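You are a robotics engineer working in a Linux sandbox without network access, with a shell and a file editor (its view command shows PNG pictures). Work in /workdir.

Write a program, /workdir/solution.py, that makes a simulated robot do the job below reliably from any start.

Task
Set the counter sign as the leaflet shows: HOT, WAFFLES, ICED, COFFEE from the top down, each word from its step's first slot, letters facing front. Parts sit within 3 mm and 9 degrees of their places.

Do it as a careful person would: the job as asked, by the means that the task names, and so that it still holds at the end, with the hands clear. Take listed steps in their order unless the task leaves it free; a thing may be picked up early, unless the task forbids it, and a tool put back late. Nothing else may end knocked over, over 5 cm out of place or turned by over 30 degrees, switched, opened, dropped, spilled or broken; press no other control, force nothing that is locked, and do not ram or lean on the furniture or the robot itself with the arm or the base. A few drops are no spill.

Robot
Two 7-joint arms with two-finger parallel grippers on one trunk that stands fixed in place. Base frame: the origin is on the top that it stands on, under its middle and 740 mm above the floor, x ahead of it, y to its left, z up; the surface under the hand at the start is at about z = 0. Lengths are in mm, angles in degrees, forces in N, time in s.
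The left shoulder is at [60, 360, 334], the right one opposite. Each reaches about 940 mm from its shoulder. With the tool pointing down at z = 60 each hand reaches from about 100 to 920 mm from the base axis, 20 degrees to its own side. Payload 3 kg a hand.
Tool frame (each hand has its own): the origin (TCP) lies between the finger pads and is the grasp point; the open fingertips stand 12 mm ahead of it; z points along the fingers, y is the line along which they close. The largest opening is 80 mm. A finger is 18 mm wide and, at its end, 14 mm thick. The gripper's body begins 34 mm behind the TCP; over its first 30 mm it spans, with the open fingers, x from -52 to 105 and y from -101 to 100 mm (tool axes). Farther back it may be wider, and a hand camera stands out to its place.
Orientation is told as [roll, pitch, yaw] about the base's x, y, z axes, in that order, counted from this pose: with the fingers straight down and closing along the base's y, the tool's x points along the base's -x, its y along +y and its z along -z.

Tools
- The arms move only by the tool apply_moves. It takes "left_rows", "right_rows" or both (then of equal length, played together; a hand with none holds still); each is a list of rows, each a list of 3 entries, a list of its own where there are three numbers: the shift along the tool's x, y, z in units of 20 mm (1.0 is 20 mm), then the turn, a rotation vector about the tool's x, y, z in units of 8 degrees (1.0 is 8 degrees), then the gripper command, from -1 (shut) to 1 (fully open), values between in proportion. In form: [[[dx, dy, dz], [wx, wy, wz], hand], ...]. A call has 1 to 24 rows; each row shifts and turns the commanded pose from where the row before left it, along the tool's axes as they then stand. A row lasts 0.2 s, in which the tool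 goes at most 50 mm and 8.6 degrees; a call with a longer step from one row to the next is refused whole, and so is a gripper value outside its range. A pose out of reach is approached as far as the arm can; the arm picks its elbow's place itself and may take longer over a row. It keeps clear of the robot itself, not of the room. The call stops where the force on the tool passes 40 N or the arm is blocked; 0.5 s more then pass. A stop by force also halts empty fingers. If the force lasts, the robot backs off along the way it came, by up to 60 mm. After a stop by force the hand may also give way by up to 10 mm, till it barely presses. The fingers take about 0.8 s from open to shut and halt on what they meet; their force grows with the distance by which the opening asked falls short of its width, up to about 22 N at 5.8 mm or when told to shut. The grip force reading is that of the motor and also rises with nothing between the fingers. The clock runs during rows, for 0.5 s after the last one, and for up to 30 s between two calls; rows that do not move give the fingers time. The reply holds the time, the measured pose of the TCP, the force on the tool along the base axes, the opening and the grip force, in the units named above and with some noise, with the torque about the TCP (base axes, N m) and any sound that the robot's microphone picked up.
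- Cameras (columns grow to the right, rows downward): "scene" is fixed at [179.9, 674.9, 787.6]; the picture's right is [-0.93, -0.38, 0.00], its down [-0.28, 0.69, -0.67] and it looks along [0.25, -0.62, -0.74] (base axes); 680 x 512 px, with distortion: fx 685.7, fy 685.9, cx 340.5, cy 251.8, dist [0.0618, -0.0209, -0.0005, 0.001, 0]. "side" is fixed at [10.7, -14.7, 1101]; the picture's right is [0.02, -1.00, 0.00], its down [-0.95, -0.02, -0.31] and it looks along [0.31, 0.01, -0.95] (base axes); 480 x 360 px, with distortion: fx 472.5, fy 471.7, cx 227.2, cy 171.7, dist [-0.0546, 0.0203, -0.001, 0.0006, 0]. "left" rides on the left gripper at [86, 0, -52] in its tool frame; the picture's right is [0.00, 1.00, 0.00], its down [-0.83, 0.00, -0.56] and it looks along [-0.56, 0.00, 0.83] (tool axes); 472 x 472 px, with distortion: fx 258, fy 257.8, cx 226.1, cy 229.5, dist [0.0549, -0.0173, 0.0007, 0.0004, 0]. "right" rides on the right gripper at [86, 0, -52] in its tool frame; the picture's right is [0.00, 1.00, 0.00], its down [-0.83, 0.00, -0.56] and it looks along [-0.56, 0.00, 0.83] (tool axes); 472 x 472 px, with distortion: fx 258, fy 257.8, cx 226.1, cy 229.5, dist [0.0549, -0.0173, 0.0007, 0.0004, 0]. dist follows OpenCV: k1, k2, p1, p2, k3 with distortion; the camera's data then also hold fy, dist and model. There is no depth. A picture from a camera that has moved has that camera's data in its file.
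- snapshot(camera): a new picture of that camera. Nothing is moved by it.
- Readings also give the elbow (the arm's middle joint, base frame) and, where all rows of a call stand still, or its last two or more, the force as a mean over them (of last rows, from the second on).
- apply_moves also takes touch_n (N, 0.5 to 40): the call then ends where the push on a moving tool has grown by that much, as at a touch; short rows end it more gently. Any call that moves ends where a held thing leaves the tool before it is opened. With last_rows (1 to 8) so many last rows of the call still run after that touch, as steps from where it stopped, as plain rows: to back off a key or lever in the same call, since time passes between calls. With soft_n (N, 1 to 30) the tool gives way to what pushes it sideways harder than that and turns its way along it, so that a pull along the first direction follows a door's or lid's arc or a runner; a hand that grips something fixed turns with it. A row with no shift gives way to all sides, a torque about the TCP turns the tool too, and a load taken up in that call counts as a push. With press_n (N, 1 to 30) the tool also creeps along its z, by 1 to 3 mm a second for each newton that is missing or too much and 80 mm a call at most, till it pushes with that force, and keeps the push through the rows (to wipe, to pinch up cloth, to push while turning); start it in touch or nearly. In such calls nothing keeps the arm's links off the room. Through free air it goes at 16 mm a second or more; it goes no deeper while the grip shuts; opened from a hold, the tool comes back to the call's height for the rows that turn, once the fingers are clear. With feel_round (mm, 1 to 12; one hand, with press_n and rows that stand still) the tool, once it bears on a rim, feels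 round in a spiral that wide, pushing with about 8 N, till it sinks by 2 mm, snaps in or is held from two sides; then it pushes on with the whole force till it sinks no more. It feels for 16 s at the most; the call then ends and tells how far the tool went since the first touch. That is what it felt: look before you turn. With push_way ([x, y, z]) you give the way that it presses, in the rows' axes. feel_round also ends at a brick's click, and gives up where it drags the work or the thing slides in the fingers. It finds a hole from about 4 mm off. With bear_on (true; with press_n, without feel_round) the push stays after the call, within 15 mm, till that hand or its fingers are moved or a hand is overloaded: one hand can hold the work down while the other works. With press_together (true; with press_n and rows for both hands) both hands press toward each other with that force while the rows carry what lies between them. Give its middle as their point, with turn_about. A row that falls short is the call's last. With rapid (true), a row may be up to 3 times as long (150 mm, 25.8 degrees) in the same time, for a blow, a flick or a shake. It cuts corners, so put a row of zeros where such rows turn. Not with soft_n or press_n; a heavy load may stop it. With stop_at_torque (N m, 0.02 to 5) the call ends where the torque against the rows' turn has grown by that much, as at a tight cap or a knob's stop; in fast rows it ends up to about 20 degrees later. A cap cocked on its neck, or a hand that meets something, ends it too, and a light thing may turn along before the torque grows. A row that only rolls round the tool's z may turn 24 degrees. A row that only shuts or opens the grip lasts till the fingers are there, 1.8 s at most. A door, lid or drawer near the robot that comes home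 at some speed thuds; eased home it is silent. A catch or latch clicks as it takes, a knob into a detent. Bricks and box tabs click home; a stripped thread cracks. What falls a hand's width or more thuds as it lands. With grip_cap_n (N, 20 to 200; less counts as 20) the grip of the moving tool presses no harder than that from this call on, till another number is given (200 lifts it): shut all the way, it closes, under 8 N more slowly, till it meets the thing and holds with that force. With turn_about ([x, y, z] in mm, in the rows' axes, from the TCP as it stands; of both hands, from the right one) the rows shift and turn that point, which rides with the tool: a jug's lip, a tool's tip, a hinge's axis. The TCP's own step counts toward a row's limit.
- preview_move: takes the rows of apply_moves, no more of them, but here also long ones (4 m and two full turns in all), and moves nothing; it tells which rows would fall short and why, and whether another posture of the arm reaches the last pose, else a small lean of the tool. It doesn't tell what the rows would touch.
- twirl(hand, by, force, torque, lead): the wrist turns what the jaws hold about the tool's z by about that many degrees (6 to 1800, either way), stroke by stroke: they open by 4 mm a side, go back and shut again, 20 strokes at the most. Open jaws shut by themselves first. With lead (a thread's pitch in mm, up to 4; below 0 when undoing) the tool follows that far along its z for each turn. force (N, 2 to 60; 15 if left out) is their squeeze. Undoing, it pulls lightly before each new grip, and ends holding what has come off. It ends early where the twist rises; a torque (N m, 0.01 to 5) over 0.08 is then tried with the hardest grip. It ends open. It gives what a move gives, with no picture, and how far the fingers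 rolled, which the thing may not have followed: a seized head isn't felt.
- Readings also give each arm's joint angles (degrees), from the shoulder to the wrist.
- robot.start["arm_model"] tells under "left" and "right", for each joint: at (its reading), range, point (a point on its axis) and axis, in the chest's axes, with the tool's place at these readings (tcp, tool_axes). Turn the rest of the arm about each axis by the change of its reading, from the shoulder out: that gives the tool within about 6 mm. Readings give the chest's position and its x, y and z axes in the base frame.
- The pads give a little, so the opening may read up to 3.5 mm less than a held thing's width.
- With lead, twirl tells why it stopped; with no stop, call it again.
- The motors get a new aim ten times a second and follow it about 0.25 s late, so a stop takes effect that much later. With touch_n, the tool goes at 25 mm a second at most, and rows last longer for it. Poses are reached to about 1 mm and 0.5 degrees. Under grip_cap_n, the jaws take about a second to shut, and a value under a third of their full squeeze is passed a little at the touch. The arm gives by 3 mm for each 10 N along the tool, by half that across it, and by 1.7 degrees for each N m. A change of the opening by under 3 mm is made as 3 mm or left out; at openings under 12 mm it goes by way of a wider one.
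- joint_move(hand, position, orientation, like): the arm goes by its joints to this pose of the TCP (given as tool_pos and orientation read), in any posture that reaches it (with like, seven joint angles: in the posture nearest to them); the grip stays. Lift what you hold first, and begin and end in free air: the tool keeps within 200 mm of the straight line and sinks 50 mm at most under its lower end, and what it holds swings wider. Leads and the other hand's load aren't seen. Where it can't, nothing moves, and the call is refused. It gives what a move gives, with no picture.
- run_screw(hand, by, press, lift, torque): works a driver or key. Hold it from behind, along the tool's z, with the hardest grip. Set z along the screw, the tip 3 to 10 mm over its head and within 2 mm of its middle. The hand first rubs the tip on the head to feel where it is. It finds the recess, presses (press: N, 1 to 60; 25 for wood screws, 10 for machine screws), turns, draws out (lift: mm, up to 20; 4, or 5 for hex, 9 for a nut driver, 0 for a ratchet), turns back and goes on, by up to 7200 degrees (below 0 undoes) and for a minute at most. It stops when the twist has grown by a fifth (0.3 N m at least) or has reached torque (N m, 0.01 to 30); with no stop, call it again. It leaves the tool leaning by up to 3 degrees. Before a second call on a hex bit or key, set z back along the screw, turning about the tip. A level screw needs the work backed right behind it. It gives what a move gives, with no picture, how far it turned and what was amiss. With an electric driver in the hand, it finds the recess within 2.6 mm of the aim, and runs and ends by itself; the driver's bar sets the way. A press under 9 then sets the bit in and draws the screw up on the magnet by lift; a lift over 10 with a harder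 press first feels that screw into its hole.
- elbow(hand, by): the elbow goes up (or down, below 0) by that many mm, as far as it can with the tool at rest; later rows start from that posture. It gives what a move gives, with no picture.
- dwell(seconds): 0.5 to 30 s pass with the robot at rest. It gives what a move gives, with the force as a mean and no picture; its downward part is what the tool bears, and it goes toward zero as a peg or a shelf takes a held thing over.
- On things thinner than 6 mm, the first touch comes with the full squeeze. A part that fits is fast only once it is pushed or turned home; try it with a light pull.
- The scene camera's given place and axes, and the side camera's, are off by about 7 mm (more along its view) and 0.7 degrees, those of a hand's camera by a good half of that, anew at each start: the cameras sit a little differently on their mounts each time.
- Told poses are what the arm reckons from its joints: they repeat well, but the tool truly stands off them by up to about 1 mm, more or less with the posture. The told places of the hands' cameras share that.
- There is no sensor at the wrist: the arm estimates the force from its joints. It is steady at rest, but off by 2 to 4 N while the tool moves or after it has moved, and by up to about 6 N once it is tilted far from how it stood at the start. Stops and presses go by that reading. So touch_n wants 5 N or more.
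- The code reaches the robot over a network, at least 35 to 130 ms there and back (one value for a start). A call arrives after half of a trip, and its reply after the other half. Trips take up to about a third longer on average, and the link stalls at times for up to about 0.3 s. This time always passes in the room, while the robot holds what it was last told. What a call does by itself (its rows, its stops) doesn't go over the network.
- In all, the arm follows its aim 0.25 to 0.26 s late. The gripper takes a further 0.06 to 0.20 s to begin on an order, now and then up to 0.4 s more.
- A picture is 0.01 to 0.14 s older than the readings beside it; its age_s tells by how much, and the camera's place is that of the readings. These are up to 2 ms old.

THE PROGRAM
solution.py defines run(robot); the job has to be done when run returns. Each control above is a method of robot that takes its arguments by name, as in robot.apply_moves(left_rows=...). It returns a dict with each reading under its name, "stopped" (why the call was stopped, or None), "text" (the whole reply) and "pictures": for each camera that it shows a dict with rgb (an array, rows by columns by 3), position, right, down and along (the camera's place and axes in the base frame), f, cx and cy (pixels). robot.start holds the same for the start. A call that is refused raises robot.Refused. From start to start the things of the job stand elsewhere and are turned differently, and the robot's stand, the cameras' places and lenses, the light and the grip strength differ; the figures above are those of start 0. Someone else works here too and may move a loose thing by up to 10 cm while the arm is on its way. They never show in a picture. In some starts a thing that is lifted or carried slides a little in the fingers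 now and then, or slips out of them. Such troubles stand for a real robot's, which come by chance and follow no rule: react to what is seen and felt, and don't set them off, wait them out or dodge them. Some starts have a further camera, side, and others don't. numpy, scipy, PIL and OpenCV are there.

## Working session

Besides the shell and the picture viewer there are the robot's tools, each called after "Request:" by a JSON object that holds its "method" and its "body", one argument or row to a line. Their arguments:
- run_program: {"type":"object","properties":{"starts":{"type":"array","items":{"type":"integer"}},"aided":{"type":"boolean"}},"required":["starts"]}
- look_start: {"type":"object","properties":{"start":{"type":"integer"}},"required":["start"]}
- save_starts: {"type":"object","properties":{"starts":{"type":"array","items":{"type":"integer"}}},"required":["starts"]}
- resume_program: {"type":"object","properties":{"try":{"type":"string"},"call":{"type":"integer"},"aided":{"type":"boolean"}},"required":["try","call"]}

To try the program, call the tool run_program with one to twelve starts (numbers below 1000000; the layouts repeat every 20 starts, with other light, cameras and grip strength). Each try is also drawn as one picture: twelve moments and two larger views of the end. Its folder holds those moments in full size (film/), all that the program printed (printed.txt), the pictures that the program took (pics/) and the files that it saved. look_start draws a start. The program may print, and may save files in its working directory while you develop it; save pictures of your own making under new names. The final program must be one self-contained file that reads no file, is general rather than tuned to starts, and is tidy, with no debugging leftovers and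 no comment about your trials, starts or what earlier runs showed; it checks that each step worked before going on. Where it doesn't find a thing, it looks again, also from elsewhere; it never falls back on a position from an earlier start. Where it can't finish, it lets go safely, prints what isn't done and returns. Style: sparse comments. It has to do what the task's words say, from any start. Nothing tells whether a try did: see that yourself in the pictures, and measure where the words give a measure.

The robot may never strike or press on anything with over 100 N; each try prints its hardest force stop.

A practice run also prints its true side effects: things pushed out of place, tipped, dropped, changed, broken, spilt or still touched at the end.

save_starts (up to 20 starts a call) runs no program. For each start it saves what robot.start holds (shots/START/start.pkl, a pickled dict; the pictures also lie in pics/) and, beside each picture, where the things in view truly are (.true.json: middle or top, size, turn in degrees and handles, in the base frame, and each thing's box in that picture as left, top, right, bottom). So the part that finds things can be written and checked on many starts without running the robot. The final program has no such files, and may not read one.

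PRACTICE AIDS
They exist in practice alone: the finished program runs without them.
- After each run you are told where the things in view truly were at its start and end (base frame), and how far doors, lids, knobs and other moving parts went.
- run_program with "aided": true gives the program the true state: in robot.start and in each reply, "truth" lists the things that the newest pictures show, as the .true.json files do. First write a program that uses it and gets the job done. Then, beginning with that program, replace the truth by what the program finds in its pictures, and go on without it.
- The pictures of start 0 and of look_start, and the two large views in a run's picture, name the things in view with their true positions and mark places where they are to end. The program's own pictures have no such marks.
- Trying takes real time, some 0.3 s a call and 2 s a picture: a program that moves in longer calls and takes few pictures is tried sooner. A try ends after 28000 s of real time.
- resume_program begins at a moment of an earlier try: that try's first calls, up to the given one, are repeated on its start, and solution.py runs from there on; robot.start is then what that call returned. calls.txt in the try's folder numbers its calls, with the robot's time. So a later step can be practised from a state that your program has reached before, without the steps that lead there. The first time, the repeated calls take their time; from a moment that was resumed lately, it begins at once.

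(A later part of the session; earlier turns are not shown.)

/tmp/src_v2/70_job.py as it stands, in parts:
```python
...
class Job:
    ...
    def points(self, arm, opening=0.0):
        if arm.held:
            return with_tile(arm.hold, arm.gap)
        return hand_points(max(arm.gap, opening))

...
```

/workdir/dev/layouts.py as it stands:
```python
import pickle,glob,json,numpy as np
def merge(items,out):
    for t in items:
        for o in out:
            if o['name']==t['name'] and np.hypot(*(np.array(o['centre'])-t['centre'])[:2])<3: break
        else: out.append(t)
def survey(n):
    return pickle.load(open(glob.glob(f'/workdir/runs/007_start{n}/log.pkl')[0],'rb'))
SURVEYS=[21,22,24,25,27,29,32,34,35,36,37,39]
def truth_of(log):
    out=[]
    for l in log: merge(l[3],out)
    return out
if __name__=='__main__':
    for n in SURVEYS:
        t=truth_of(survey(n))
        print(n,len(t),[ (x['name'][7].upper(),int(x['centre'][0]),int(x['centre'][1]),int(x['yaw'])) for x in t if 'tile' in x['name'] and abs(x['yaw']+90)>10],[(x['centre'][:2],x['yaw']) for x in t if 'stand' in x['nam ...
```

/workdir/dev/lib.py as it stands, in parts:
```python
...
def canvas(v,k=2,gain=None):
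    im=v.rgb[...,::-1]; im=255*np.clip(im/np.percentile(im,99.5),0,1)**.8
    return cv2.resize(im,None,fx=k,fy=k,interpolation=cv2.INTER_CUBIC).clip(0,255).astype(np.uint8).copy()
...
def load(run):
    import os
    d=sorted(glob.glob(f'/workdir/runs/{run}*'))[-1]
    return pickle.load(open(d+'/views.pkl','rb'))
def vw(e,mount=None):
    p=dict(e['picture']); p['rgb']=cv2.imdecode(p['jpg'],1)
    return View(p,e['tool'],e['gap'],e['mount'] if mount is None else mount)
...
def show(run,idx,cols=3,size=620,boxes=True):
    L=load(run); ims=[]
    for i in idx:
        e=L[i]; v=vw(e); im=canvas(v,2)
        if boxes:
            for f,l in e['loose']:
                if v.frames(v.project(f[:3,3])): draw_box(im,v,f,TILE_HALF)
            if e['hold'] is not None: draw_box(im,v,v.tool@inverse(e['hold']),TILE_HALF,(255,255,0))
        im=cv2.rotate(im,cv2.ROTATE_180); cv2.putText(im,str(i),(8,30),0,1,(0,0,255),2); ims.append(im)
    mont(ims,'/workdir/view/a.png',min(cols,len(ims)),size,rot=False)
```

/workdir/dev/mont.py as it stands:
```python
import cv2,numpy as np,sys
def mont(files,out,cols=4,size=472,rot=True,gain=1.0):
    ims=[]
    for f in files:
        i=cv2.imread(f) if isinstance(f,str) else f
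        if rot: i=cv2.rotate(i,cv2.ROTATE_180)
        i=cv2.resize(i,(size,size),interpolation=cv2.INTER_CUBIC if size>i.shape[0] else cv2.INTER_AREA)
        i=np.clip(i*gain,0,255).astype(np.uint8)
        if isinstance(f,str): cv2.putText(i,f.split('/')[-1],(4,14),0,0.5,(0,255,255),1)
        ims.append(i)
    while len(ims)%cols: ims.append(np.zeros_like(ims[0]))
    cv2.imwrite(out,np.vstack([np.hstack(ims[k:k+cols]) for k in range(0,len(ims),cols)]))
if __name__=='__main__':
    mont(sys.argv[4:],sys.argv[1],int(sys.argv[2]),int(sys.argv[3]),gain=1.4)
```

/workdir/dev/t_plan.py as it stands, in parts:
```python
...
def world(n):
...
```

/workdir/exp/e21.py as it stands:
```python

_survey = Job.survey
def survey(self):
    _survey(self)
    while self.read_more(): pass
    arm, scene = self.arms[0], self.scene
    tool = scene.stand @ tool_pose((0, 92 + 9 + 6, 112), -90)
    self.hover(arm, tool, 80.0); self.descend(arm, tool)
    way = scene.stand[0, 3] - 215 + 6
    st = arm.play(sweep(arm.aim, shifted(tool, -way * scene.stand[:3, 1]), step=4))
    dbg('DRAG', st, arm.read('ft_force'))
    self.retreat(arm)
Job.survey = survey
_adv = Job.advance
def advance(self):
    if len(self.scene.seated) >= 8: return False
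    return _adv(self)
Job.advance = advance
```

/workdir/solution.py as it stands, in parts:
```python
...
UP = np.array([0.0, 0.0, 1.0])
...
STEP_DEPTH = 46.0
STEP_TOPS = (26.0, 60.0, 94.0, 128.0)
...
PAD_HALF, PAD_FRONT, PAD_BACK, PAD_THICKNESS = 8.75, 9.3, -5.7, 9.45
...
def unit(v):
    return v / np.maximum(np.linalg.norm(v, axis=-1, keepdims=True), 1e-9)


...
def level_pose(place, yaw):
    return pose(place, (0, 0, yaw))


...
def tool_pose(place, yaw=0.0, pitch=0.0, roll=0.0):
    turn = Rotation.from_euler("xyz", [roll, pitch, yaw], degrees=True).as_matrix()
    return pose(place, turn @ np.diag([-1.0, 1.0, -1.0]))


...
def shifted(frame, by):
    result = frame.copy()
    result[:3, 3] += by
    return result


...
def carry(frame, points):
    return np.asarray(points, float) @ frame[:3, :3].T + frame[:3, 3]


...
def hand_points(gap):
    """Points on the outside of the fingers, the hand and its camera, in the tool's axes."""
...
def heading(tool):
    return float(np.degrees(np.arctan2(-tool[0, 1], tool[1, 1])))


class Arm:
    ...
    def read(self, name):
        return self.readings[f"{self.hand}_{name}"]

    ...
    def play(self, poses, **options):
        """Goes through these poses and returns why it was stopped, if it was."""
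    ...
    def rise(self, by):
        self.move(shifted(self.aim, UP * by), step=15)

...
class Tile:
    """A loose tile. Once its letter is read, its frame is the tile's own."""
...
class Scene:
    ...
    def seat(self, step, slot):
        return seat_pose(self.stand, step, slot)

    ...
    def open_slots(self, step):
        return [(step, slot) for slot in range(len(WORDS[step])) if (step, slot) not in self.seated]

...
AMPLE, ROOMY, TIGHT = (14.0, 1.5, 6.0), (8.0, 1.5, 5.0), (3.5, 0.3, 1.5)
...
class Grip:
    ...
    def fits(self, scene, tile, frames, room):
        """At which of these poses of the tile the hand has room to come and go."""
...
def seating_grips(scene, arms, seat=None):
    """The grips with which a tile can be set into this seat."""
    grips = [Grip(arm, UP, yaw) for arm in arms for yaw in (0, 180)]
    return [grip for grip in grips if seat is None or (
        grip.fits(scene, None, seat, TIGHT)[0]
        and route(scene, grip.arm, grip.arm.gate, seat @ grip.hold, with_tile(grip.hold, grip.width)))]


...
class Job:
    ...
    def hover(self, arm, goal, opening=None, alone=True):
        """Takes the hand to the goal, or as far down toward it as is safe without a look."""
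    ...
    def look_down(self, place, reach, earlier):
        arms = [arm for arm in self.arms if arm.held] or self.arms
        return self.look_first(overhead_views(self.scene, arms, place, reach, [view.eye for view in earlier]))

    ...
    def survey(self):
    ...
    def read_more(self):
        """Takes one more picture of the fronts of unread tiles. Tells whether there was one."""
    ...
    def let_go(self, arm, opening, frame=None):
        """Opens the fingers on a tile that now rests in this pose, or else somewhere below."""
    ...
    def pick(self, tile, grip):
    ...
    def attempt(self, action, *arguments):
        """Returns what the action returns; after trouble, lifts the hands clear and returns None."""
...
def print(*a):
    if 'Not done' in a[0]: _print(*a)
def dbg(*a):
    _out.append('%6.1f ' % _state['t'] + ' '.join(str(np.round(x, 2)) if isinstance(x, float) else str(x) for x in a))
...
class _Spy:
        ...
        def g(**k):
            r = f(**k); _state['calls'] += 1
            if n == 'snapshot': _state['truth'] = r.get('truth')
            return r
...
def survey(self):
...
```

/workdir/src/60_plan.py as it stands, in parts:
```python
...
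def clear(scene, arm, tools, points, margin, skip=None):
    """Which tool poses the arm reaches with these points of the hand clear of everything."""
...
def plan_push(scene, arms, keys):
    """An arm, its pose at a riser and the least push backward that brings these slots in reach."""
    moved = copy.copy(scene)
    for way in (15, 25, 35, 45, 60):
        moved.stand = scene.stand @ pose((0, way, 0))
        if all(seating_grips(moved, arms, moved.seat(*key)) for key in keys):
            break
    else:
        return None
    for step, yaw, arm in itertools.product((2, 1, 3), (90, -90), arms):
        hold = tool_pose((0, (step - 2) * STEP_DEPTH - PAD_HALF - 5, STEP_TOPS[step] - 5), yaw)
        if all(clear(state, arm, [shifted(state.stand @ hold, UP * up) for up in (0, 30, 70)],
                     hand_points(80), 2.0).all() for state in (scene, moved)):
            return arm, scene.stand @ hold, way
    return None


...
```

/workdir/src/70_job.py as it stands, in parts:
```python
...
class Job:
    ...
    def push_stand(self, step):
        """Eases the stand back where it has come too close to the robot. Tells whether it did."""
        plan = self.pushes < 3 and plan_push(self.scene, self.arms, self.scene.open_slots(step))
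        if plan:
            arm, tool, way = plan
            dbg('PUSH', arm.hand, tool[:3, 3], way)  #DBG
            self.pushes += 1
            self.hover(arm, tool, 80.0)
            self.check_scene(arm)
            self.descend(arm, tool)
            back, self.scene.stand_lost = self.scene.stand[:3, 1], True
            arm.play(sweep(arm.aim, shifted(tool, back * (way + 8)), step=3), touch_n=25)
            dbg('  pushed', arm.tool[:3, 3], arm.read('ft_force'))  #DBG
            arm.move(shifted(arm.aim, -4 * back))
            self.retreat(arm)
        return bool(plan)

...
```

```bash
cd /workdir; sed -i 's/cut -c1/sed "s\/np.float64\/\/g" | cut -c1/' lg; for s in 54 47; do echo == $s; ./lg 021_start$s "TROUBLE|LOST|SEARCH|FEEL|refind|no look|ROWS|ELBOW|DRAG|PUSH|pushed|MOVE" 150 | head -30; done
```

```text
== 54
  59.2   ROWS instead
 123.0 DRAG it did not arrive [14.4, -0.3, 5.2]
 124.2 MOVE C [225.99 184.12  26.  ] -92 ('right', (0.0), (0.0), (1.0), 0, 0.0, 0.0) (0, 0)
 141.8   STAND LOST 49 0.16 [-0.39  2.41  1.31]
 141.8 TROUBLE something has been moved
 152.9   refind [292.6  -29.75  -2.34] -88.3 26 0.19
 152.9   refind [214.68 -38.7   -0.4 ] -88.32 135 1.0
 152.9 PUSH left [200.94 -39.11  89.  ] 35
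 167.1   pushed [209.2 -38.2  89.7] [-1.9, 1.0, 0.6]
 171.3   refind [217.78 -37.79   0.1 ] -88.59 136 0.99
 171.3 PUSH left [204.03 -38.13  89.  ] 35
 180.0   pushed [217.6 -37.4  90. ] [-0.3, -0.1, 1.7]
 184.2   refind [226.11 -37.27   0.28] -88.78 136 1.0
 184.2 PUSH left [212.36 -37.56  89.  ] 25
 192.3   pushed [218.7 -37.4  89.4] [-0.8, 0.3, 0.0]
 196.5   refind [230.47 -37.68   0.24] -88.5 135 0.99
 196.5 MOVE E [427.25 237.68  26.  ] -92 ('left', (0.0), (0.0), (1.0), 0, 0.0, 0.0) (0, 4)
 226.3 MOVE E [ 272.15 -288.9    26.  ] 5 ('left', (0.0), (0.0), (1.0), 0, 0.0, 0.0) (0, 5)
 254.9 MOVE I [ 218.75 -372.87   26.  ] -90 ('left', (0.0), (0.0), (1.0), 270, -20, 0) [ 258. -305.   26.]
 256.8   ROWS instead
 259.5   ELBOW rows [116.48 143.24 571.81] [164.9, 155.8, 567.1]
 283.9 MOVE I [ 257.95 -305.11   26.  ] -43 ('left', (0.0), (0.0), (1.0), 0, 0.0, 0.0) (1, 0)
 290.9   ROWS instead
 317.1 MOVE C [225.99 184.12  26.  ] -92 ('right', (0.0), (0.0), (1.0), 0, 0.0, 0.0) (1, 1)
 351.9 MOVE E [ 379.37 -363.34   26.  ] 131 ('right', (0.0), (0.0), (1.0), 0, 0.0, 0.0) (1, 2)
 380.1 MOVE D [425.45 177.65  26.  ] -91 ('left', (0.0), (0.0), (1.0), 0, 0.0, 0.0) (1, 3)
 419.0 MOVE W [293.91 214.99  26.  ] 160 ('right', (0.0), (0.0), (1.0), 0, 0.0, 0.0) (2, 0)
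 452.0 MOVE O [ 218.46 -313.01   26.  ] -90 ('left', (0.0), (0.0), (1.0), 270, -20, 0) [ 275. -271.   26.]
 490.6 MOVE F [ 417.68 -252.35   26.  ] -90 ('right', (0.0), (0.0), (1.0), 180, 0.0, 0.0) (2, 2)
== 47
  54.9   ROWS instead
  57.2   no look the left arm was stopped: it did not arrive
  59.5   ROWS instead
  62.3   no look the left arm was stopped: it did not arrive
  80.4   ROWS instead
  82.7   no look the left arm was stopped: it did not arrive
 117.3 DRAG it did not arrive [15.5, 0.7, 4.8]
 118.5 MOVE C [254.82 188.39  26.  ] -83 ('right', (0.0), (0.0), (1.0), 0, 0.0, 0.0) (0, 0)
 137.2   STAND LOST 68 0.25 [-1.77  0.28  1.14]
 137.2 TROUBLE something has been moved
 150.8   refind [313.87 -32.9    2.55] -89.52 31 0.23
 150.8   refind [231.51 -40.3   -0.56] -89.6 124 0.98
 150.8 PUSH left [217.76 -40.4   89.  ] 25
 165.8   pushed [227.7 -40.7  89.2] [2.0, 1.2, -0.6]
 170.3   refind [239.25 -39.45  -0.33] -90.02 139 1.0
 170.3 PUSH left [225.5  -39.44  89.  ] 15
 178.6   pushed [231.3 -39.2  89.4] [0.1, 1.2, -1.7]
 182.9   refind [240.32 -39.27  -0.48] -90.14 138 0.99
 182.9 PUSH left [226.57 -39.24  89.  ] 15
 191.3   pushed [234.2 -38.9  89.8] [0.1, 0.3, -0.6]
 195.8   refind [243.57 -39.02  -0.15] -90.53 138 0.99
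 195.8 MOVE E [445.14 272.65  26.  ] -82 ('left', (0.0), (0.0), (1.0), 0, 0.0, 0.0) (0, 4)
 225.8 MOVE E [ 279.52 -367.84   26.  ] -147 ('left', (0.0), (0.0), (1.0), 0, 0.0, 0.0) (0, 5)
 257.0 MOVE I [ 213.81 -378.4    26.  ] -89 ('left', (0.0), (0.0), (1.0), 270, -20, 0) [ 275.   -363.89   26.  ]
 259.0   ROWS instead
 261.8   ELBOW rows [118.74 141.64 569.57] [166.0, 154.9, 565.3]
 286.1 MOVE I [ 274.83 -363.91   26.  ] -90 ('left', (0.0), (0.0), (1.0), 0, 0.0, 0.0) (1, 0)
 316.2 MOVE C [254.82 188.39  26.  ] -83 ('right', (0.0), (0.0), (1.0), 0, 0.0, 0.0) (1, 1)
 354.8 MOVE E [ 412.14 -313.97   26.  ] -89 ('right', (0.0), (0.0), (1.0), 0, 0.0, 0.0) (1, 2)
 395.7 MOVE D [452.55 213.14  26.  ] -83 ('left', (0.0), (0.0), (1.0), 0, 0.0, 0.0) (1, 3)
```

```bash
cd /workdir; awk '($1>152 && $1<197)' runs/021_start54/out.txt | grep -v "ELBOW\|view" | sed 's/np.float64//g' | cut -c1-170; cat runs/021_start54/printed.txt | head; ls runs/021_start54/film
```

```text
 152.9     mv rows r [317. -40. 325.] [-0.27 -0.03  0.1 ] gap 80.0
 152.9   refind [292.6  -29.75  -2.34] -88.3 26 0.19
 152.9   refind [214.68 -38.7   -0.4 ] -88.32 135 1.0
 152.9 PUSH left [200.94 -39.11  89.  ] 35
 156.0     mv joint r [ 444. -146.  431.] [ 0.29 -0.33  0.07] gap 80.0
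 157.7     mv joint r [ 500. -330.  540.] [ 0.1 -0.5 -0.1] gap 80.0
 159.2     mv joint l [492. 148. 404.] [ 0.2  -0.52 -0.05] gap 80.0
 160.5     mv joint l [375.   6. 271.] [-0.27  0.28 -0.03] gap 80.0
 162.0     mv joint l [201. -39. 156.] [-0.34 -0.09  0.1 ] gap 80.0
 165.3     mv rows l [201. -39.  89.] [ 0.66 -0.29  0.  ] gap 80.0
 167.1   STOP rows stopped in row 6 (left hand): the force on the tool passed its limit at 40 N (the readings are from 
 167.1     mv rows l [244. -38.  89.] [-34.72  -0.35   0.7 ] gap 80.0
 167.1   pushed [209.2 -38.2  89.7] [-1.9, 1.0, 0.6]
 167.8     mv rows l [205. -38.  90.] [-0.4  -0.48  0.  ] gap 80.0
 169.3     mv rows l [205. -38. 156.] [ 0.3  -0.36  0.13] gap 80.0
 171.3     mv joint l [222. -44. 325.] [0.14 0.34 0.1 ] gap 80.0
 171.3   refind [217.78 -37.79   0.1 ] -88.59 136 0.99
 171.3 PUSH left [204.03 -38.13  89.  ] 35
 174.5     mv joint l [204. -38. 156.] [-0.13 -0.47  0.1 ] gap 80.0
 177.9     mv rows l [204. -38.  89.] [ 0.07 -0.37  0.1 ] gap 80.0
 180.0   STOP rows stopped in row 8 (left hand): the force on the tool passed its limit at 40 N (the readings are from 
 180.0     mv rows l [247. -37.  89.] [-29.42  -0.33   1.  ] gap 80.0
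 180.0   pushed [217.6 -37.4  90. ] [-0.3, -0.1, 1.7]
 180.7     mv rows l [214. -37.  90.] [-0.4 -0.3 -0.1] gap 80.0
 182.3     mv rows l [214. -38. 156.] [ 0.1  -0.03 -0.17] gap 80.0
 184.2     mv joint l [225. -43. 325.] [ 0.04 -0.27  0.  ] gap 80.0
 184.2   refind [226.11 -37.27   0.28] -88.78 136 1.0
 184.2 PUSH left [212.36 -37.56  89.  ] 25
 187.3     mv joint l [212. -38. 156.] [ 0.54 -0.14  0.  ] gap 80.0
 190.7     mv rows l [212. -38.  89.] [ 0.14 -0.04  0.  ] gap 80.0
 192.3   STOP rows stopped in row 6 (left hand): the force on the tool changed by as much as was asked; the commanded p
 192.3     mv rows l [245. -37.  89.] [-26.65  -0.54   0.4 ] gap 80.0
 192.3   pushed [218.7 -37.4  89.4] [-0.8, 0.3, 0.0]
 193.1     mv rows l [215. -37.  89.] [ 0.5  -0.12 -0.1 ] gap 80.0
 194.6     mv rows l [215. -38. 156.] [ 0.17  0.41 -0.31] gap 80.0
 196.5     mv joint l [233. -43. 325.] [ 0.01  0.01 -0.5 ] gap 80.0
 196.5   refind [230.47 -37.68   0.24] -88.5 135 0.99
 196.5 MOVE E [427.25 237.68  26.  ] -92 ('left', (0.0), (0.0), (1.0), 0, 0.0, 0.0) (0, 4)
Not done: COFFEE lacks C, O, F, F.
Not done: WAFFLES lacks A, F, L, E, S.
Not done: HOT lacks H, O, T.
 530.6 END seated 8 calls 348 real 239 cpu 35 sounds 0 troubles 1 feel 0
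00_0s.png
01_26s.png
02_51s.png
03_74s.png
04_99s.png
05_130s.png
06_175s.png
07_221s.png
08_282s.png
09_355s.png
10_443s.png
11_531s.png
```

```bash
cd /workdir; python3 - <<'E'
def sub(f,a,b):
    s=open(f).read(); assert s.count(a)==1,(f,a,s.count(a)); open(f,'w').write(s.replace(a,b))
sub('src/60_plan.py','''    for step, yaw, arm in itertools.product((2, 1, 3), (90, -90), arms):
        hold = tool_pose((0, (step - 2) * STEP_DEPTH - PAD_HALF - 5, STEP_TOPS[step] - 5), yaw)
        if all(clear(state, arm, [shifted(state.stand @ hold, UP * up) for up in (0, 30, 70)],
                     hand_points(80), 2.0).all() for state in (scene, moved)):
''','''    points = hand_points(80)
    # The fingertips lead and push low on the riser, as the stand would rock if pushed higher.
    for step, lean, way_round, arm in itertools.product((0, 1), (25, 15), (1, -1), arms):
        hold = tool_pose((0, 0, 0), -90 * way_round, lean * way_round)
        tips = carry(hold, points[points[:, 2] > 0])
        hold[1:3, 3] = (step - 1) * STEP_DEPTH - 5 - tips[:, 1].max(), STEP_TOPS[step] + 4 - tips[:, 2].min()
        if all(clear(state, arm, [shifted(state.stand @ hold, UP * up) for up in (0, 20, 40, 70)],
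                     points, 2.0).all() for state in (scene, moved)):
''')
sub('src/70_job.py',"back * (way + 8)), step=3), touch_n=25)","back * (way + 10)), step=3), touch_n=32)")
E
cd dev; python3 - <<'E'
from t_plan import *
s,arms=world(7); s.loose=[]
for x in (189,205,225,245):
    row=[]
    for y in (-110,-70,-35,0,35,80):
        s.stand=level_pose((x,y,0),-90); s.seated={}
        if y in(-70,0): s.seated={(0,i):Tile(s.seat(0,i)) for i in range(2)}
        p=plan_push(s,arms,s.open_slots(0))
        row.append('NONE' if p is None else '%s%d z%.0f h%.0f'%(p[0].hand[0],p[2],p[1][2,3],heading(p[1])))
    print(x,row)
E
cd ..; cat src/*.py exp/e21.py | sed 's/len(self.scene.seated) >= 8/len(self.scene.seated) >= 6/' > solution.py
```

```text
189 ['l60 z78 h-180', 'l60 z78 h-180', 'l60 z79 h-180', 'l60 z79 h-180', 'l60 z79 h-180', 'r60 z78 h-180']
205 ['l45 z79 h-180', 'l45 z79 h-180', 'l45 z79 h-180', 'l45 z79 h-180', 'l45 z79 h-180', 'r45 z79 h-180']
225 ['l25 z44 h-180', 'l25 z79 h-180', 'l25 z45 h-180', 'l25 z79 h-180', 'r25 z45 h-180', 'r25 z44 h-180']
245 ['l15 z45 h-180', 'l15 z79 h-180', 'l15 z45 h-180', 'l15 z79 h-180', 'r15 z45 h-180', 'r15 z45 h-180']
```

Request:
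{"method": "run_program", "body": {
  "starts": [54,47],
  "aided": true
}}

```text
start 54: the program ran to its end; ended at 394 s after 244 calls; force stops 1, the hardest at 40 N; side effects: none; picture: runs/022_start54/film.png
truly, at the start (base frame, mm): sign stand middle [289.0, -35.0, 64.0], turned -89.0 degrees; letter c tile middle [225.0, 183.0, 26.0], turned -92.0 degrees; letter o tile middle [218.0, -313.0, 26.0], turned -90.0 degrees; letter f tile middle [330.0, 330.0, 26.0], turned -92.0 degrees; letter f tile middle [229.0, 303.0, 26.0], turned -92.0 degrees; letter e tile middle [427.0, 237.0, 26.0], turned -92.0 degrees; letter e tile middle [318.0, -403.0, 26.0], turned -90.0 degrees; letter i tile middle [218.0, -373.0, 26.0], turned -90.0 degrees; letter c tile middle [318.0, -223.0, 26.0], turned -90.0 degrees; letter e tile middle [379.0, -364.0, 26.0], turned 131.0 degrees; letter d tile middle [425.0, 177.0, 26.0], turned -92.0 degrees; letter w tile middle [294.0, 214.0, 26.0], turned 160.0 degrees; letter a tile middle [218.0, -253.0, 26.0], turned -90.0 degrees; letter f tile middle [418.0, -253.0, 26.0], turned -90.0 degrees; letter f tile middle [418.0, -373.0, 26.0], turned -90.0 degrees; letter l tile middle [324.0, 150.0, 26.0], turned -92.0 degrees
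truly, at the end (base frame, mm): sign stand middle [259.0, -36.0, 64.0], turned -89.0 degrees; letter c tile middle [189.0, 56.0, 38.0], turned -89.0 degrees; letter o tile middle [218.0, -313.0, 26.0], turned -90.0 degrees; letter f tile middle [190.0, -37.0, 38.0], turned -89.0 degrees; letter f tile middle [229.0, 303.0, 26.0], turned -92.0 degrees; letter e tile middle [191.0, -68.0, 38.0], turned -89.0 degrees; letter e tile middle [318.0, -403.0, 26.0], turned -90.0 degrees; letter i tile middle [218.0, -373.0, 26.0], turned -90.0 degrees; letter c tile middle [318.0, -223.0, 26.0], turned -90.0 degrees; letter e tile middle [379.0, -364.0, 26.0], turned 130.0 degrees; letter d tile middle [425.0, 177.0, 26.0], turned -92.0 degrees; letter w tile middle [294.0, 214.0, 26.0], turned 160.0 degrees; letter a tile middle [218.0, -253.0, 26.0], turned -90.0 degrees; letter f tile middle [190.0, -6.0, 38.0], turned -89.0 degrees; letter f tile middle [418.0, -373.0, 26.0], turned -90.0 degrees; letter l tile middle [324.0, 150.0, 26.0], turned -92.0 degrees
Not done: ICED lacks I, C, E, D.
Not done: WAFFLES lacks W, A, F, F, L, E, S.
Not done: HOT lacks H, O, T.
 394.4 END seated 6 calls 243 real 186 cpu 25 sounds 0 troubles 1 feel 0

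start 47: the program ran to its end; ended at 448 s after 265 calls; force stops 0; side effects: none; picture: runs/022_start47/film.png
truly, at the start (base frame, mm): sign stand middle [318.0, -38.0, 64.0], turned -90.0 degrees; letter c tile middle [254.0, 188.0, 26.0], turned -83.0 degrees; letter o tile middle [211.0, -318.0, 26.0], turned -89.0 degrees; letter f tile middle [335.0, 349.0, 26.0], turned -83.0 degrees; letter f tile middle [239.0, 307.0, 26.0], turned -83.0 degrees; letter e tile middle [445.0, 272.0, 26.0], turned -83.0 degrees; letter e tile middle [313.0, -406.0, 26.0], turned -89.0 degrees; letter i tile middle [213.0, -378.0, 26.0], turned -89.0 degrees; letter c tile middle [310.0, -226.0, 26.0], turned -89.0 degrees; letter e tile middle [411.0, -314.0, 26.0], turned -89.0 degrees; letter d tile middle [453.0, 213.0, 26.0], turned -83.0 degrees; letter w tile middle [372.0, 252.0, 26.0], turned 90.0 degrees; letter a tile middle [210.0, -258.0, 26.0], turned -89.0 degrees; letter f tile middle [410.0, -254.0, 26.0], turned -89.0 degrees; letter f tile middle [412.0, -374.0, 26.0], turned -89.0 degrees; letter l tile middle [357.0, 170.0, 26.0], turned -83.0 degrees
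truly, at the end (base frame, mm): sign stand middle [258.0, -39.0, 64.0], turned -90.0 degrees; letter c tile middle [189.0, 53.0, 38.0], turned -89.0 degrees; letter o tile middle [211.0, -318.0, 26.0], turned -89.0 degrees; letter f tile middle [335.0, 349.0, 26.0], turned -83.0 degrees; letter f tile middle [239.0, 307.0, 26.0], turned -83.0 degrees; letter e tile middle [189.0, -71.0, 38.0], turned -89.0 degrees; letter e tile middle [313.0, -406.0, 26.0], turned -89.0 degrees; letter i tile middle [213.0, -378.0, 26.0], turned -89.0 degrees; letter c tile middle [310.0, -226.0, 26.0], turned -89.0 degrees; letter e tile middle [411.0, -314.0, 26.0], turned -89.0 degrees; letter d tile middle [453.0, 213.0, 26.0], turned -83.0 degrees; letter w tile middle [372.0, 252.0, 26.0], turned 90.0 degrees; letter a tile middle [210.0, -258.0, 26.0], turned -89.0 degrees; letter f tile middle [189.0, -40.0, 38.0], turned -90.0 degrees; letter f tile middle [189.0, -8.0, 38.0], turned -90.0 degrees; letter l tile middle [357.0, 170.0, 26.0], turned -83.0 degrees
Not done: ICED lacks I, C, E, D.
Not done: WAFFLES lacks W, A, F, F, L, E, S.
Not done: HOT lacks H, O, T.
 447.5 END seated 6 calls 261 real 204 cpu 23 sounds 0 troubles 1 feel 1
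```

```bash
cd /workdir; for s in 54 47; do echo == $s; ./lg 022_start$s "TROUBLE|LOST|SEARCH|FEEL|refind|DRAG|PUSH|pushed|MOVE" 130 | head -30; done
```

```text
== 54
 117.5 DRAG stopped in row 16 (left hand): the force on the tool passed its limit at 40 N (the readings are from after the stop); 
 118.6 MOVE C [225.96 184.06  26.  ] -92 ('right', (0.0), (0.0), (1.0), 0, 0.0, 0.0) (0, 0)
 135.7   STAND LOST 49 0.33 [-1.51 -0.34  0.21]
 135.7 TROUBLE something has been moved
 146.8   refind [286.17 -35.79   9.35] -88.28 25 0.18
 146.8   refind [243.41 -36.41   0.09] -88.39 133 0.99
 146.8 PUSH left [179.94 -38.19  44.62] 15
 163.4   pushed [200.  -37.4  44.5] [-14.6, 1.6, 1.1]
 167.9   refind [244.3  -36.39   0.15] -88.76 31 0.23
 167.9   refind [259.42 -36.06   0.13] -88.74 136 0.99
 167.9 MOVE C [225.96 184.06  26.  ] -92 ('right', (0.0), (0.0), (1.0), 0, 0.0, 0.0) (0, 0)
 205.0 MOVE O [ 266.52 -355.86   26.  ] -173 ('left', (0.0), (0.0), (1.0), 0, 0.0, 0.0) (0, 1)
 248.5 MOVE F [ 417.72 -252.38   26.  ] -90 ('right', (0.0), (0.0), (1.0), 0, 0.0, 0.0) (0, 2)
 290.0 MOVE F [330.53 330.53  26.  ] -92 ('right', (0.0), (0.0), (1.0), 0, 0.0, 0.0) (0, 3)
 321.3 MOVE E [427.26 237.49  26.  ] -92 ('left', (0.0), (0.0), (1.0), 0, 0.0, 0.0) (0, 4)
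 356.9 MOVE E [ 272.15 -288.99   26.  ] 5 ('left', (0.0), (0.0), (1.0), 0, 0.0, 0.0) (0, 5)
== 47
 133.3 DRAG it did not arrive [16.2, 0.6, 3.2]
 134.5 MOVE C [255.12 188.63  26.  ] -83 ('right', (0.0), (0.0), (1.0), 0, 0.0, 0.0) (0, 0)
 152.5   STAND LOST 67 0.15 [ 1.35 -2.93 -0.77]
 152.5 TROUBLE something has been moved
 165.3   refind [313.2  -33.74   3.  ] -89.28 21 0.15
 165.3   refind [230.93 -39.62  -0.73] -89.44 124 0.98
 165.3 PUSH left [167.45 -40.24  44.62] 25
 183.4   pushed [197.6 -40.   45.4] [-11.3, -1.5, -1.7]
 188.1   refind [227.19 -38.63  -2.9 ] -89.49 42 0.31
 188.1   refind [257.46 -39.32  -0.1 ] -89.57 137 1.0
 188.1 MOVE C [255.12 188.63  26.  ] -83 ('right', (0.0), (0.0), (1.0), 0, 0.0, 0.0) (0, 0)
 227.2 MOVE O [ 269.96 -294.83   26.  ] -14 ('left', (0.0), (0.0), (1.0), 0, 0.0, 0.0) (0, 1)
 267.5 MOVE F [ 413.52 -373.83   26.  ] -89 ('right', (0.0), (0.0), (1.0), 0, 0.0, 0.0) (0, 2)
 308.1 MOVE F [ 410.95 -253.84   26.  ] -88 ('right', (0.0), (0.0), (1.0), 0, 0.0, 0.0) (0, 3)
 352.6 MOVE E [445.24 272.98  26.  ] -82 ('left', (0.0), (0.0), (1.0), 0, 0.0, 0.0) (0, 4)
 405.6   FEEL [-0.58 -2.27  0.75] [0.7, 0.9, 0.4] stopped in row 3 (left hand): it sank and bears again, or is held from two sides
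 407.8 MOVE E [ 279.56 -367.58   26.  ] -147 ('left', (0.0), (0.0), (1.0), 0, 0.0, 0.0) (0, 5)
```

```bash
cd /workdir; cat > exp/e22.py <<'E'

def experiment(self):
    self.survey()
    while self.read_more(): pass
    scene = self.scene
    rng = np.random.default_rng(int(scene.stand[0, 3] * 100))
    for n in range(9):
        tiles = [t for t in scene.loose if t.letter and t.letter in 'CFIDWAL' and t.moves == 0]
        rng.shuffle(tiles)
        for tile in tiles:
            grips = [g for g in seating_grips(scene, sorted(self.arms, key=lambda a: -a.side * tile.frame[1, 3])) if g.fits(scene, tile, tile.frame, ROOMY)[0]]
            if grips: break
        else: break
        grip = grips[0]; arm = grip.arm; tile.moves += 1
        def go():
            self.pick(tile, grip)
            kind = n % 4
            if kind == 0:
                arm.rise(rng.uniform(15, 110))
            else:
                part = (0, rng.uniform(.15, .5), rng.uniform(.5, .8), rng.uniform(.8, 1))[kind]
                seat = scene.seat(rng.integers(4), rng.integers(6))
                goal = arm.aim.copy(); goal[:2, 3] += part * (seat - arm.aim)[:2, 3]
                self.hover(arm, goal)
            dbg('DROP', tile.letter, arm.aim[:3, 3])
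            arm.opening = 30
            away = unit(scene.stand[:3, 3] - arm.aim[:3, 3]) * (1, 1, 0) * (40 if kind in (1, 2) else 0)
            arm.play([shifted(arm.aim, away * k) for k in (.5, 1, 1.5)])
            self.let_go(arm, 40)
            views = []
            for _ in range(3):
                views += filter(None, [self.look_down(np.array([*tile.frame[:2, 3], 20]), 280, views)])
                scene.stand_lost = False
        self.attempt(go)
        if arm.held: self.let_go(arm, 40)
    dbg('FINAL')
    for place in [scene.stand[:3, 3]] + [t[:3, 3] for t in scene.trays.values()]:
        views = []
        for _ in range(3):
            views += filter(None, [self.look_down(np.array([*place[:2], 20]), 330, views)])
Job.run = experiment
E
cat src/*.py exp/e22.py > solution.py
```

```text
(no output)
```

Request:
{"method": "run_program", "body": {
  "starts": [60,61,64,68,70,71],
  "aided": true
}}

```text
start 60: the program ran to its end; ended at 414 s after 296 calls; force stops 0; side effects: none; picture: runs/023_start60/film.png
truly, at the start (base frame, mm): sign stand middle [312.0, -40.0, 64.0], turned -87.0 degrees; letter c tile middle [253.0, 190.0, 26.0], turned -94.0 degrees; letter o tile middle [268.0, -313.0, 26.0], turned -90.0 degrees; letter f tile middle [362.0, 333.0, 26.0], turned -94.0 degrees; letter f tile middle [260.0, 309.0, 26.0], turned -94.0 degrees; letter e tile middle [456.0, 237.0, 26.0], turned -94.0 degrees; letter e tile middle [368.0, -403.0, 26.0], turned -90.0 degrees; letter i tile middle [268.0, -373.0, 26.0], turned -90.0 degrees; letter c tile middle [368.0, -223.0, 26.0], turned -90.0 degrees; letter e tile middle [468.0, -313.0, 26.0], turned -90.0 degrees; letter d tile middle [452.0, 177.0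, 26.0], turned -94.0 degrees; letter w tile middle [397.0, 227.0, 26.0], turned 19.0 degrees; letter a tile middle [268.0, -253.0, 26.0], turned -90.0 degrees; letter f tile middle [468.0, -253.0, 26.0], turned -90.0 degrees; letter f tile middle [468.0, -373.0, 26.0], turned -90.0 degrees; letter l tile middle [351.0, 153.0, 26.0], turned -94.0 degrees
truly, at the end (base frame, mm): sign stand middle [312.0, -40.0, 64.0], turned -87.0 degrees; letter c tile middle [265.0, 96.0, 29.0], turned -75.0 degrees; letter o tile middle [268.0, -313.0, 26.0], turned -90.0 degrees; letter f tile middle [405.0, 172.0, 11.0], turned -85.0 degrees; letter f tile middle [260.0, 309.0, 26.0], turned -94.0 degrees; letter e tile middle [456.0, 237.0, 26.0], turned -94.0 degrees; letter e tile middle [368.0, -403.0, 26.0], turned -90.0 degrees; letter i tile middle [268.0, -373.0, 26.0], turned -90.0 degrees; letter c tile middle [176.0, -147.0, 7.0], turned -6.0 degrees; letter e tile middle [468.0, -313.0, 26.0], turned -90.0 degrees; letter d tile middle [453.0, 178.0, 26.0], turned -95.0 degrees; letter w tile middle [399.0, -80.0, 135.0], turned 4.0 degrees; letter a tile middle [322.0, -105.0, 116.0], turned -90.0 degrees; letter f tile middle [489.0, -253.0, 15.0], turned -84.0 degrees; letter f tile middle [467.0, -373.0, 26.0], turned -90.0 degrees; letter l tile middle [333.0, 66.0, 116.0], turned -95.0 degrees
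 414.1 END seated 0 calls 296 real 219 cpu 37 sounds 3 troubles 0 feel 0

start 61: the program ran to its end; ended at 335 s after 231 calls; force stops 0; side effects: none; picture: runs/023_start61/film.png
truly, at the start (base frame, mm): sign stand middle [368.0, 62.0, 64.0], turned -90.0 degrees; letter c tile middle [266.0, 290.0, 26.0], turned -84.0 degrees; letter o tile middle [252.0, -237.0, 26.0], turned -88.0 degrees; letter f tile middle [350.0, 450.0, 26.0], turned -84.0 degrees; letter f tile middle [253.0, 410.0, 26.0], turned -84.0 degrees; letter e tile middle [458.0, 371.0, 26.0], turned -84.0 degrees; letter e tile middle [355.0, -324.0, 26.0], turned -88.0 degrees; letter i tile middle [254.0, -297.0, 26.0], turned -88.0 degrees; letter c tile middle [349.0, -144.0, 26.0], turned -88.0 degrees; letter e tile middle [452.0, -231.0, 26.0], turned -88.0 degrees; letter d tile middle [464.0, 311.0, 26.0], turned -84.0 degrees; letter w tile middle [314.0, 331.0, 26.0], turned 85.0 degrees; letter a tile middle [250.0, -177.0, 26.0], turned -88.0 degrees; letter f tile middle [450.0, -171.0, 26.0], turned -88.0 degrees; letter f tile middle [454.0, -291.0, 26.0], turned -88.0 degrees; letter l tile middle [368.0, 271.0, 26.0], turned -84.0 degrees
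truly, at the end (base frame, mm): sign stand middle [368.0, 62.0, 64.0], turned -90.0 degrees; letter c tile middle [237.0, 192.0, 13.0], turned -51.0 degrees; letter o tile middle [252.0, -237.0, 26.0], turned -88.0 degrees; letter f tile middle [350.0, 450.0, 26.0], turned -84.0 degrees; letter f tile middle [253.0, 410.0, 26.0], turned -84.0 degrees; letter e tile middle [458.0, 371.0, 26.0], turned -84.0 degrees; letter e tile middle [355.0, -324.0, 26.0], turned -88.0 degrees; letter i tile middle [254.0, -297.0, 26.0], turned -88.0 degrees; letter c tile middle [575.0, 179.0, 7.0], turned 73.0 degrees; letter e tile middle [452.0, -231.0, 26.0], turned -88.0 degrees; letter d tile middle [464.0, 311.0, 26.0], turned -84.0 degrees; letter w tile middle [314.0, 331.0, 26.0], turned 84.0 degrees; letter a tile middle [331.0, -34.0, 82.0], turned -88.0 degrees; letter f tile middle [376.0, 140.0, 107.0], turned -19.0 degrees; letter f tile middle [429.0, -222.0, 26.0], turned -88.0 degrees; letter l tile middle [419.0, 288.0, 11.0], turned 95.0 degrees
 334.5 END seated 0 calls 231 real 186 cpu 33 sounds 3 troubles 1 feel 0

start 64: the program ran to its end; ended at 364 s after 257 calls; force stops 0; side effects: none; picture: runs/023_start64/film.png
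truly, at the start (base frame, mm): sign stand middle [343.0, 68.0, 64.0], turned 7.0 degrees; letter c tile middle [279.0, 282.0, 26.0], turned -87.0 degrees; letter o tile middle [263.0, -219.0, 26.0], turned -89.0 degrees; letter f tile middle [370.0, 437.0, 26.0], turned -87.0 degrees; letter f tile middle [272.0, 401.0, 26.0], turned -87.0 degrees; letter e tile middle [475.0, 353.0, 26.0], turned -87.0 degrees; letter e tile middle [365.0, -307.0, 26.0], turned -89.0 degrees; letter i tile middle [264.0, -279.0, 26.0], turned -89.0 degrees; letter c tile middle [361.0, -127.0, 26.0], turned -89.0 degrees; letter e tile middle [463.0, -215.0, 26.0], turned -89.0 degrees; letter d tile middle [479.0, 293.0, 26.0], turned -87.0 degrees; letter w tile middle [315.0, 371.0, 26.0], turned -129.0 degrees; letter a tile middle [261.0, -159.0, 26.0], turned -89.0 degrees; letter f tile middle [461.0, -155.0, 26.0], turned -89.0 degrees; letter f tile middle [464.0, -275.0, 26.0], turned -89.0 degrees; letter l tile middle [380.0, 257.0, 26.0], turned -87.0 degrees
truly, at the end (base frame, mm): sign stand middle [343.0, 68.0, 64.0], turned 7.0 degrees; letter c tile middle [279.0, 282.0, 26.0], turned -87.0 degrees; letter o tile middle [263.0, -219.0, 26.0], turned -89.0 degrees; letter f tile middle [447.0, 285.0, 14.0], turned -36.0 degrees; letter f tile middle [272.0, 401.0, 26.0], turned -87.0 degrees; letter e tile middle [475.0, 353.0, 26.0], turned -87.0 degrees; letter e tile middle [365.0, -307.0, 26.0], turned -89.0 degrees; letter i tile middle [264.0, -279.0, 26.0], turned -88.0 degrees; letter c tile middle [267.0, -60.0, 7.0], turned 85.0 degrees; letter e tile middle [463.0, -215.0, 26.0], turned -89.0 degrees; letter d tile middle [503.0, 281.0, 15.0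], turned -93.0 degrees; letter w tile middle [314.0, 371.0, 26.0], turned -128.0 degrees; letter a tile middle [304.0, -172.0, 17.0], turned -83.0 degrees; letter f tile middle [478.0, -107.0, 16.0], turned 134.0 degrees; letter f tile middle [464.0, -275.0, 26.0], turned -89.0 degrees; letter l tile middle [356.0, 47.0, 82.0], turned -87.0 degrees
 363.7 END seated 0 calls 256 real 196 cpu 32 sounds 5 troubles 2 feel 0

start 68: the program ran to its end; ended at 367 s after 256 calls; force stops 0; side effects: none; picture: runs/023_start68/film.png
truly, at the start (base frame, mm): sign stand middle [361.0, 11.0, 64.0], turned -90.0 degrees; letter c tile middle [286.0, 240.0, 26.0], turned -94.0 degrees; letter o tile middle [257.0, -263.0, 26.0], turned -95.0 degrees; letter f tile middle [395.0, 383.0, 26.0], turned -94.0 degrees; letter f tile middle [294.0, 359.0, 26.0], turned -94.0 degrees; letter e tile middle [489.0, 287.0, 26.0], turned -94.0 degrees; letter e tile middle [349.0, -362.0, 26.0], turned -95.0 degrees; letter i tile middle [252.0, -323.0, 26.0], turned -95.0 degrees; letter c tile middle [364.0, -182.0, 26.0], turned -95.0 degrees; letter e tile middle [456.0, -280.0, 26.0], turned -95.0 degrees; letter d tile middle [486.0, 227.0, 26.0], turned -94.0 degrees; letter w tile middle [349.0, 347.0, 26.0], turned 60.0 degrees; letter a tile middle [262.0, -204.0, 26.0], turned -95.0 degrees; letter f tile middle [461.0, -221.0, 26.0], turned -95.0 degrees; letter f tile middle [451.0, -340.0, 26.0], turned -95.0 degrees; letter l tile middle [384.0, 203.0, 26.0], turned -94.0 degrees
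truly, at the end (base frame, mm): sign stand middle [361.0, 11.0, 64.0], turned -90.0 degrees; letter c tile middle [284.0, 206.0, 17.0], turned -25.0 degrees; letter o tile middle [257.0, -263.0, 26.0], turned -95.0 degrees; letter f tile middle [395.0, 383.0, 26.0], turned -94.0 degrees; letter f tile middle [326.0, 216.0, 26.0], turned 87.0 degrees; letter e tile middle [489.0, 287.0, 26.0], turned -94.0 degrees; letter e tile middle [349.0, -362.0, 26.0], turned -95.0 degrees; letter i tile middle [252.0, -323.0, 26.0], turned -95.0 degrees; letter e tile middle [456.0, -280.0, 26.0], turned -95.0 degrees; letter d tile middle [436.0, 7.0, 150.0], turned -94.0 degrees; letter w tile middle [379.0, 32.0, 116.0], turned 61.0 degrees; letter a tile middle [300.0, -90.0, 33.0], turned 4.0 degrees; letter f tile middle [461.0, -221.0, 26.0], turned -95.0 degrees; letter f tile middle [451.0, -341.0, 26.0], turned -95.0 degrees; letter l tile middle [384.0, 204.0, 26.0], turned -95.0 degrees; letter e tile middle [395.0, -246.0, 26.0], turned -110.0 degrees
 367.2 END seated 0 calls 256 real 195 cpu 34 sounds 4 troubles 1 feel 0

start 70: the program ran to its end; ended at 419 s after 286 calls; force stops 0; side effects: none; picture: runs/023_start70/film.png
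truly, at the start (base frame, mm): sign stand middle [373.0, -39.0, 64.0], turned -89.0 degrees; letter c tile middle [268.0, 177.0, 26.0], turned -90.0 degrees; letter o tile middle [268.0, -313.0, 26.0], turned -90.0 degrees; letter f tile middle [368.0, 327.0, 26.0], turned -90.0 degrees; letter f tile middle [268.0, 297.0, 26.0], turned -90.0 degrees; letter e tile middle [468.0, 237.0, 26.0], turned -90.0 degrees; letter e tile middle [368.0, -403.0, 26.0], turned -90.0 degrees; letter i tile middle [268.0, -373.0, 26.0], turned -90.0 degrees; letter c tile middle [368.0, -223.0, 26.0], turned -90.0 degrees; letter e tile middle [468.0, -313.0, 26.0], turned -90.0 degrees; letter d tile middle [468.0, 177.0, 26.0], turned -90.0 degrees; letter w tile middle [422.0, 193.0, 26.0], turned 29.0 degrees; letter a tile middle [268.0, -253.0, 26.0], turned -90.0 degrees; letter f tile middle [430.0, -305.0, 26.0], turned 165.0 degrees; letter f tile middle [468.0, -373.0, 26.0], turned -90.0 degrees; letter l tile middle [368.0, 147.0, 26.0], turned -90.0 degrees
truly, at the end (base frame, mm): sign stand middle [373.0, -39.0, 64.0], turned -89.0 degrees; letter c tile middle [268.0, 177.0, 26.0], turned -90.0 degrees; letter o tile middle [268.0, -313.0, 26.0], turned -90.0 degrees; letter f tile middle [319.0, 122.0, 11.0], turned -99.0 degrees; letter f tile middle [317.0, 216.0, 26.0], turned -90.0 degrees; letter e tile middle [468.0, 237.0, 26.0], turned -90.0 degrees; letter e tile middle [368.0, -403.0, 26.0], turned -90.0 degrees; letter i tile middle [268.0, -373.0, 26.0], turned -90.0 degrees; letter c tile middle [432.0, 23.0, 150.0], turned -84.0 degrees; letter e tile middle [468.0, -313.0, 26.0], turned -90.0 degrees; letter d tile middle [423.0, 49.0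, 150.0], turned -82.0 degrees; letter w tile middle [422.0, 193.0, 26.0], turned 30.0 degrees; letter a tile middle [244.0, -253.0, 14.0], turned -91.0 degrees; letter f tile middle [441.0, -124.0, 150.0], turned 165.0 degrees; letter f tile middle [468.0, -373.0, 26.0], turned -90.0 degrees; letter l tile middle [325.0, 163.0, 11.0], turned 152.0 degrees
 418.7 END seated 0 calls 286 real 222 cpu 40 sounds 5 troubles 0 feel 0

start 71: the program ran to its end; ended at 370 s after 255 calls; force stops 0; side effects: none; picture: runs/023_start71/film.png
truly, at the start (base frame, mm): sign stand middle [368.0, -38.0, 64.0], turned -90.0 degrees; letter c tile middle [273.0, 202.0, 26.0], turned -89.0 degrees; letter o tile middle [268.0, -313.0, 26.0], turned -90.0 degrees; letter f tile middle [370.0, 354.0, 26.0], turned -89.0 degrees; letter f tile middle [271.0, 322.0, 26.0], turned -89.0 degrees; letter e tile middle [472.0, 266.0, 26.0], turned -89.0 degrees; letter e tile middle [368.0, -403.0, 26.0], turned -90.0 degrees; letter i tile middle [268.0, -373.0, 26.0], turned -90.0 degrees; letter c tile middle [368.0, -223.0, 26.0], turned -90.0 degrees; letter e tile middle [430.0, -332.0, 26.0], turned -5.0 degrees; letter d tile middle [473.0, 206.0, 26.0], turned -89.0 degrees; letter w tile middle [427.0, 270.0, 26.0], turned 18.0 degrees; letter a tile middle [268.0, -253.0, 26.0], turned -90.0 degrees; letter f tile middle [468.0, -253.0, 26.0], turned -90.0 degrees; letter f tile middle [468.0, -373.0, 26.0], turned -90.0 degrees; letter l tile middle [374.0, 174.0, 26.0], turned -89.0 degrees
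truly, at the end (base frame, mm): sign stand middle [368.0, -38.0, 64.0], turned -90.0 degrees; letter c tile middle [294.0, 169.0, 15.0], turned -138.0 degrees; letter o tile middle [268.0, -313.0, 26.0], turned -90.0 degrees; letter f tile middle [370.0, 354.0, 26.0], turned -88.0 degrees; letter f tile middle [271.0, 322.0, 26.0], turned -89.0 degrees; letter e tile middle [472.0, 266.0, 26.0], turned -89.0 degrees; letter e tile middle [368.0, -403.0, 26.0], turned -90.0 degrees; letter i tile middle [268.0, -373.0, 26.0], turned -90.0 degrees; letter c tile middle [342.0, -122.0, 82.0], turned -89.0 degrees; letter e tile middle [430.0, -332.0, 26.0], turned -5.0 degrees; letter d tile middle [448.0, 22.0, 150.0], turned -89.0 degrees; letter w tile middle [146.0, 40.0, 7.0], turned 62.0 degrees; letter a tile middle [220.0, -135.0, 7.0], turned -83.0 degrees; letter f tile middle [468.0, -253.0, 26.0], turned -90.0 degrees; letter f tile middle [468.0, -373.0, 26.0], turned -90.0 degrees; letter l tile middle [431.0, -44.0, 150.0], turned -89.0 degrees
 369.9 END seated 0 calls 253 real 191 cpu 35 sounds 2 troubles 1 feel 0
```

```bash
cd /workdir/dev; grep -h SOUND ../runs/023_start6[01]/out.txt | head -3; for s in 60 61 64 68 70 71; do ../lg 023_start$s "TROUBLE|LOST.*\]$" 80 | grep -c "STAND LOST"; ../lg 023_start$s "TROUBLE" 100; done; python3 - <<'E'
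from lib import *
ims=[]
for s in (60,61,64,68,70,71):
    L=load(f'023_start{s}')
    for i in (-9,-5):
        e=L[i]; v=vw(e); im=cv2.rotate(canvas(v,2),cv2.ROTATE_180); cv2.putText(im,f'{s} {len(L)+i}',(8,30),0,1,(0,0,255),2); ims.append(im)
print([ (t['name'],t['centre'],t['size'],t['yaw'],t.get('tilt')) for t in L[-9]['truth'] if 'tile' in t['name']][:4], L[-9]['truth'][1].keys())
mont(ims,'/workdir/view/a.png',4,500,rot=False)
E
```

```text
 116.6   SOUND heard: thud
 145.8   SOUND heard: thud
 285.4   SOUND heard: thud
0
0
0
0
0
0
[('letter c tile', [294.0, 169.0, 15.0], [26.0, 15.0, 44.0], -138.0, 96), ('letter o tile', [268.0, -313.0, 26.0], [26.0, 15.0, 44.0], -90.0, 0), ('letter f tile', [370.0, 354.0, 26.0], [26.0, 15.0, 44.0], -88.0, 0), ('letter f tile', [271.0, 322.0, 26.0], [26.0, 15.0, 44.0], -89.0, 0)] dict_keys(['name', 'centre', 'size', 'yaw', 'tilt', 'foot_top_z'])grep: runs/023_start60*/out.txt: No such file or directory
grep: runs/023_start60*/out.txt: No such file or directory
grep: runs/023_start61*/out.txt: No such file or directory
grep: runs/023_start61*/out.txt: No such file or directory
grep: runs/023_start64*/out.txt: No such file or directory
grep: runs/023_start64*/out.txt: No such file or directory
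grep: runs/023_start68*/out.txt: No such file or directory
grep: runs/023_start68*/out.txt: No such file or directory
grep: runs/023_start70*/out.txt: No such file or directory
grep: runs/023_start70*/out.txt: No such file or directory
grep: runs/023_start71*/out.txt: No such file or directory
grep: runs/023_start71*/out.txt: No such file or directory
```

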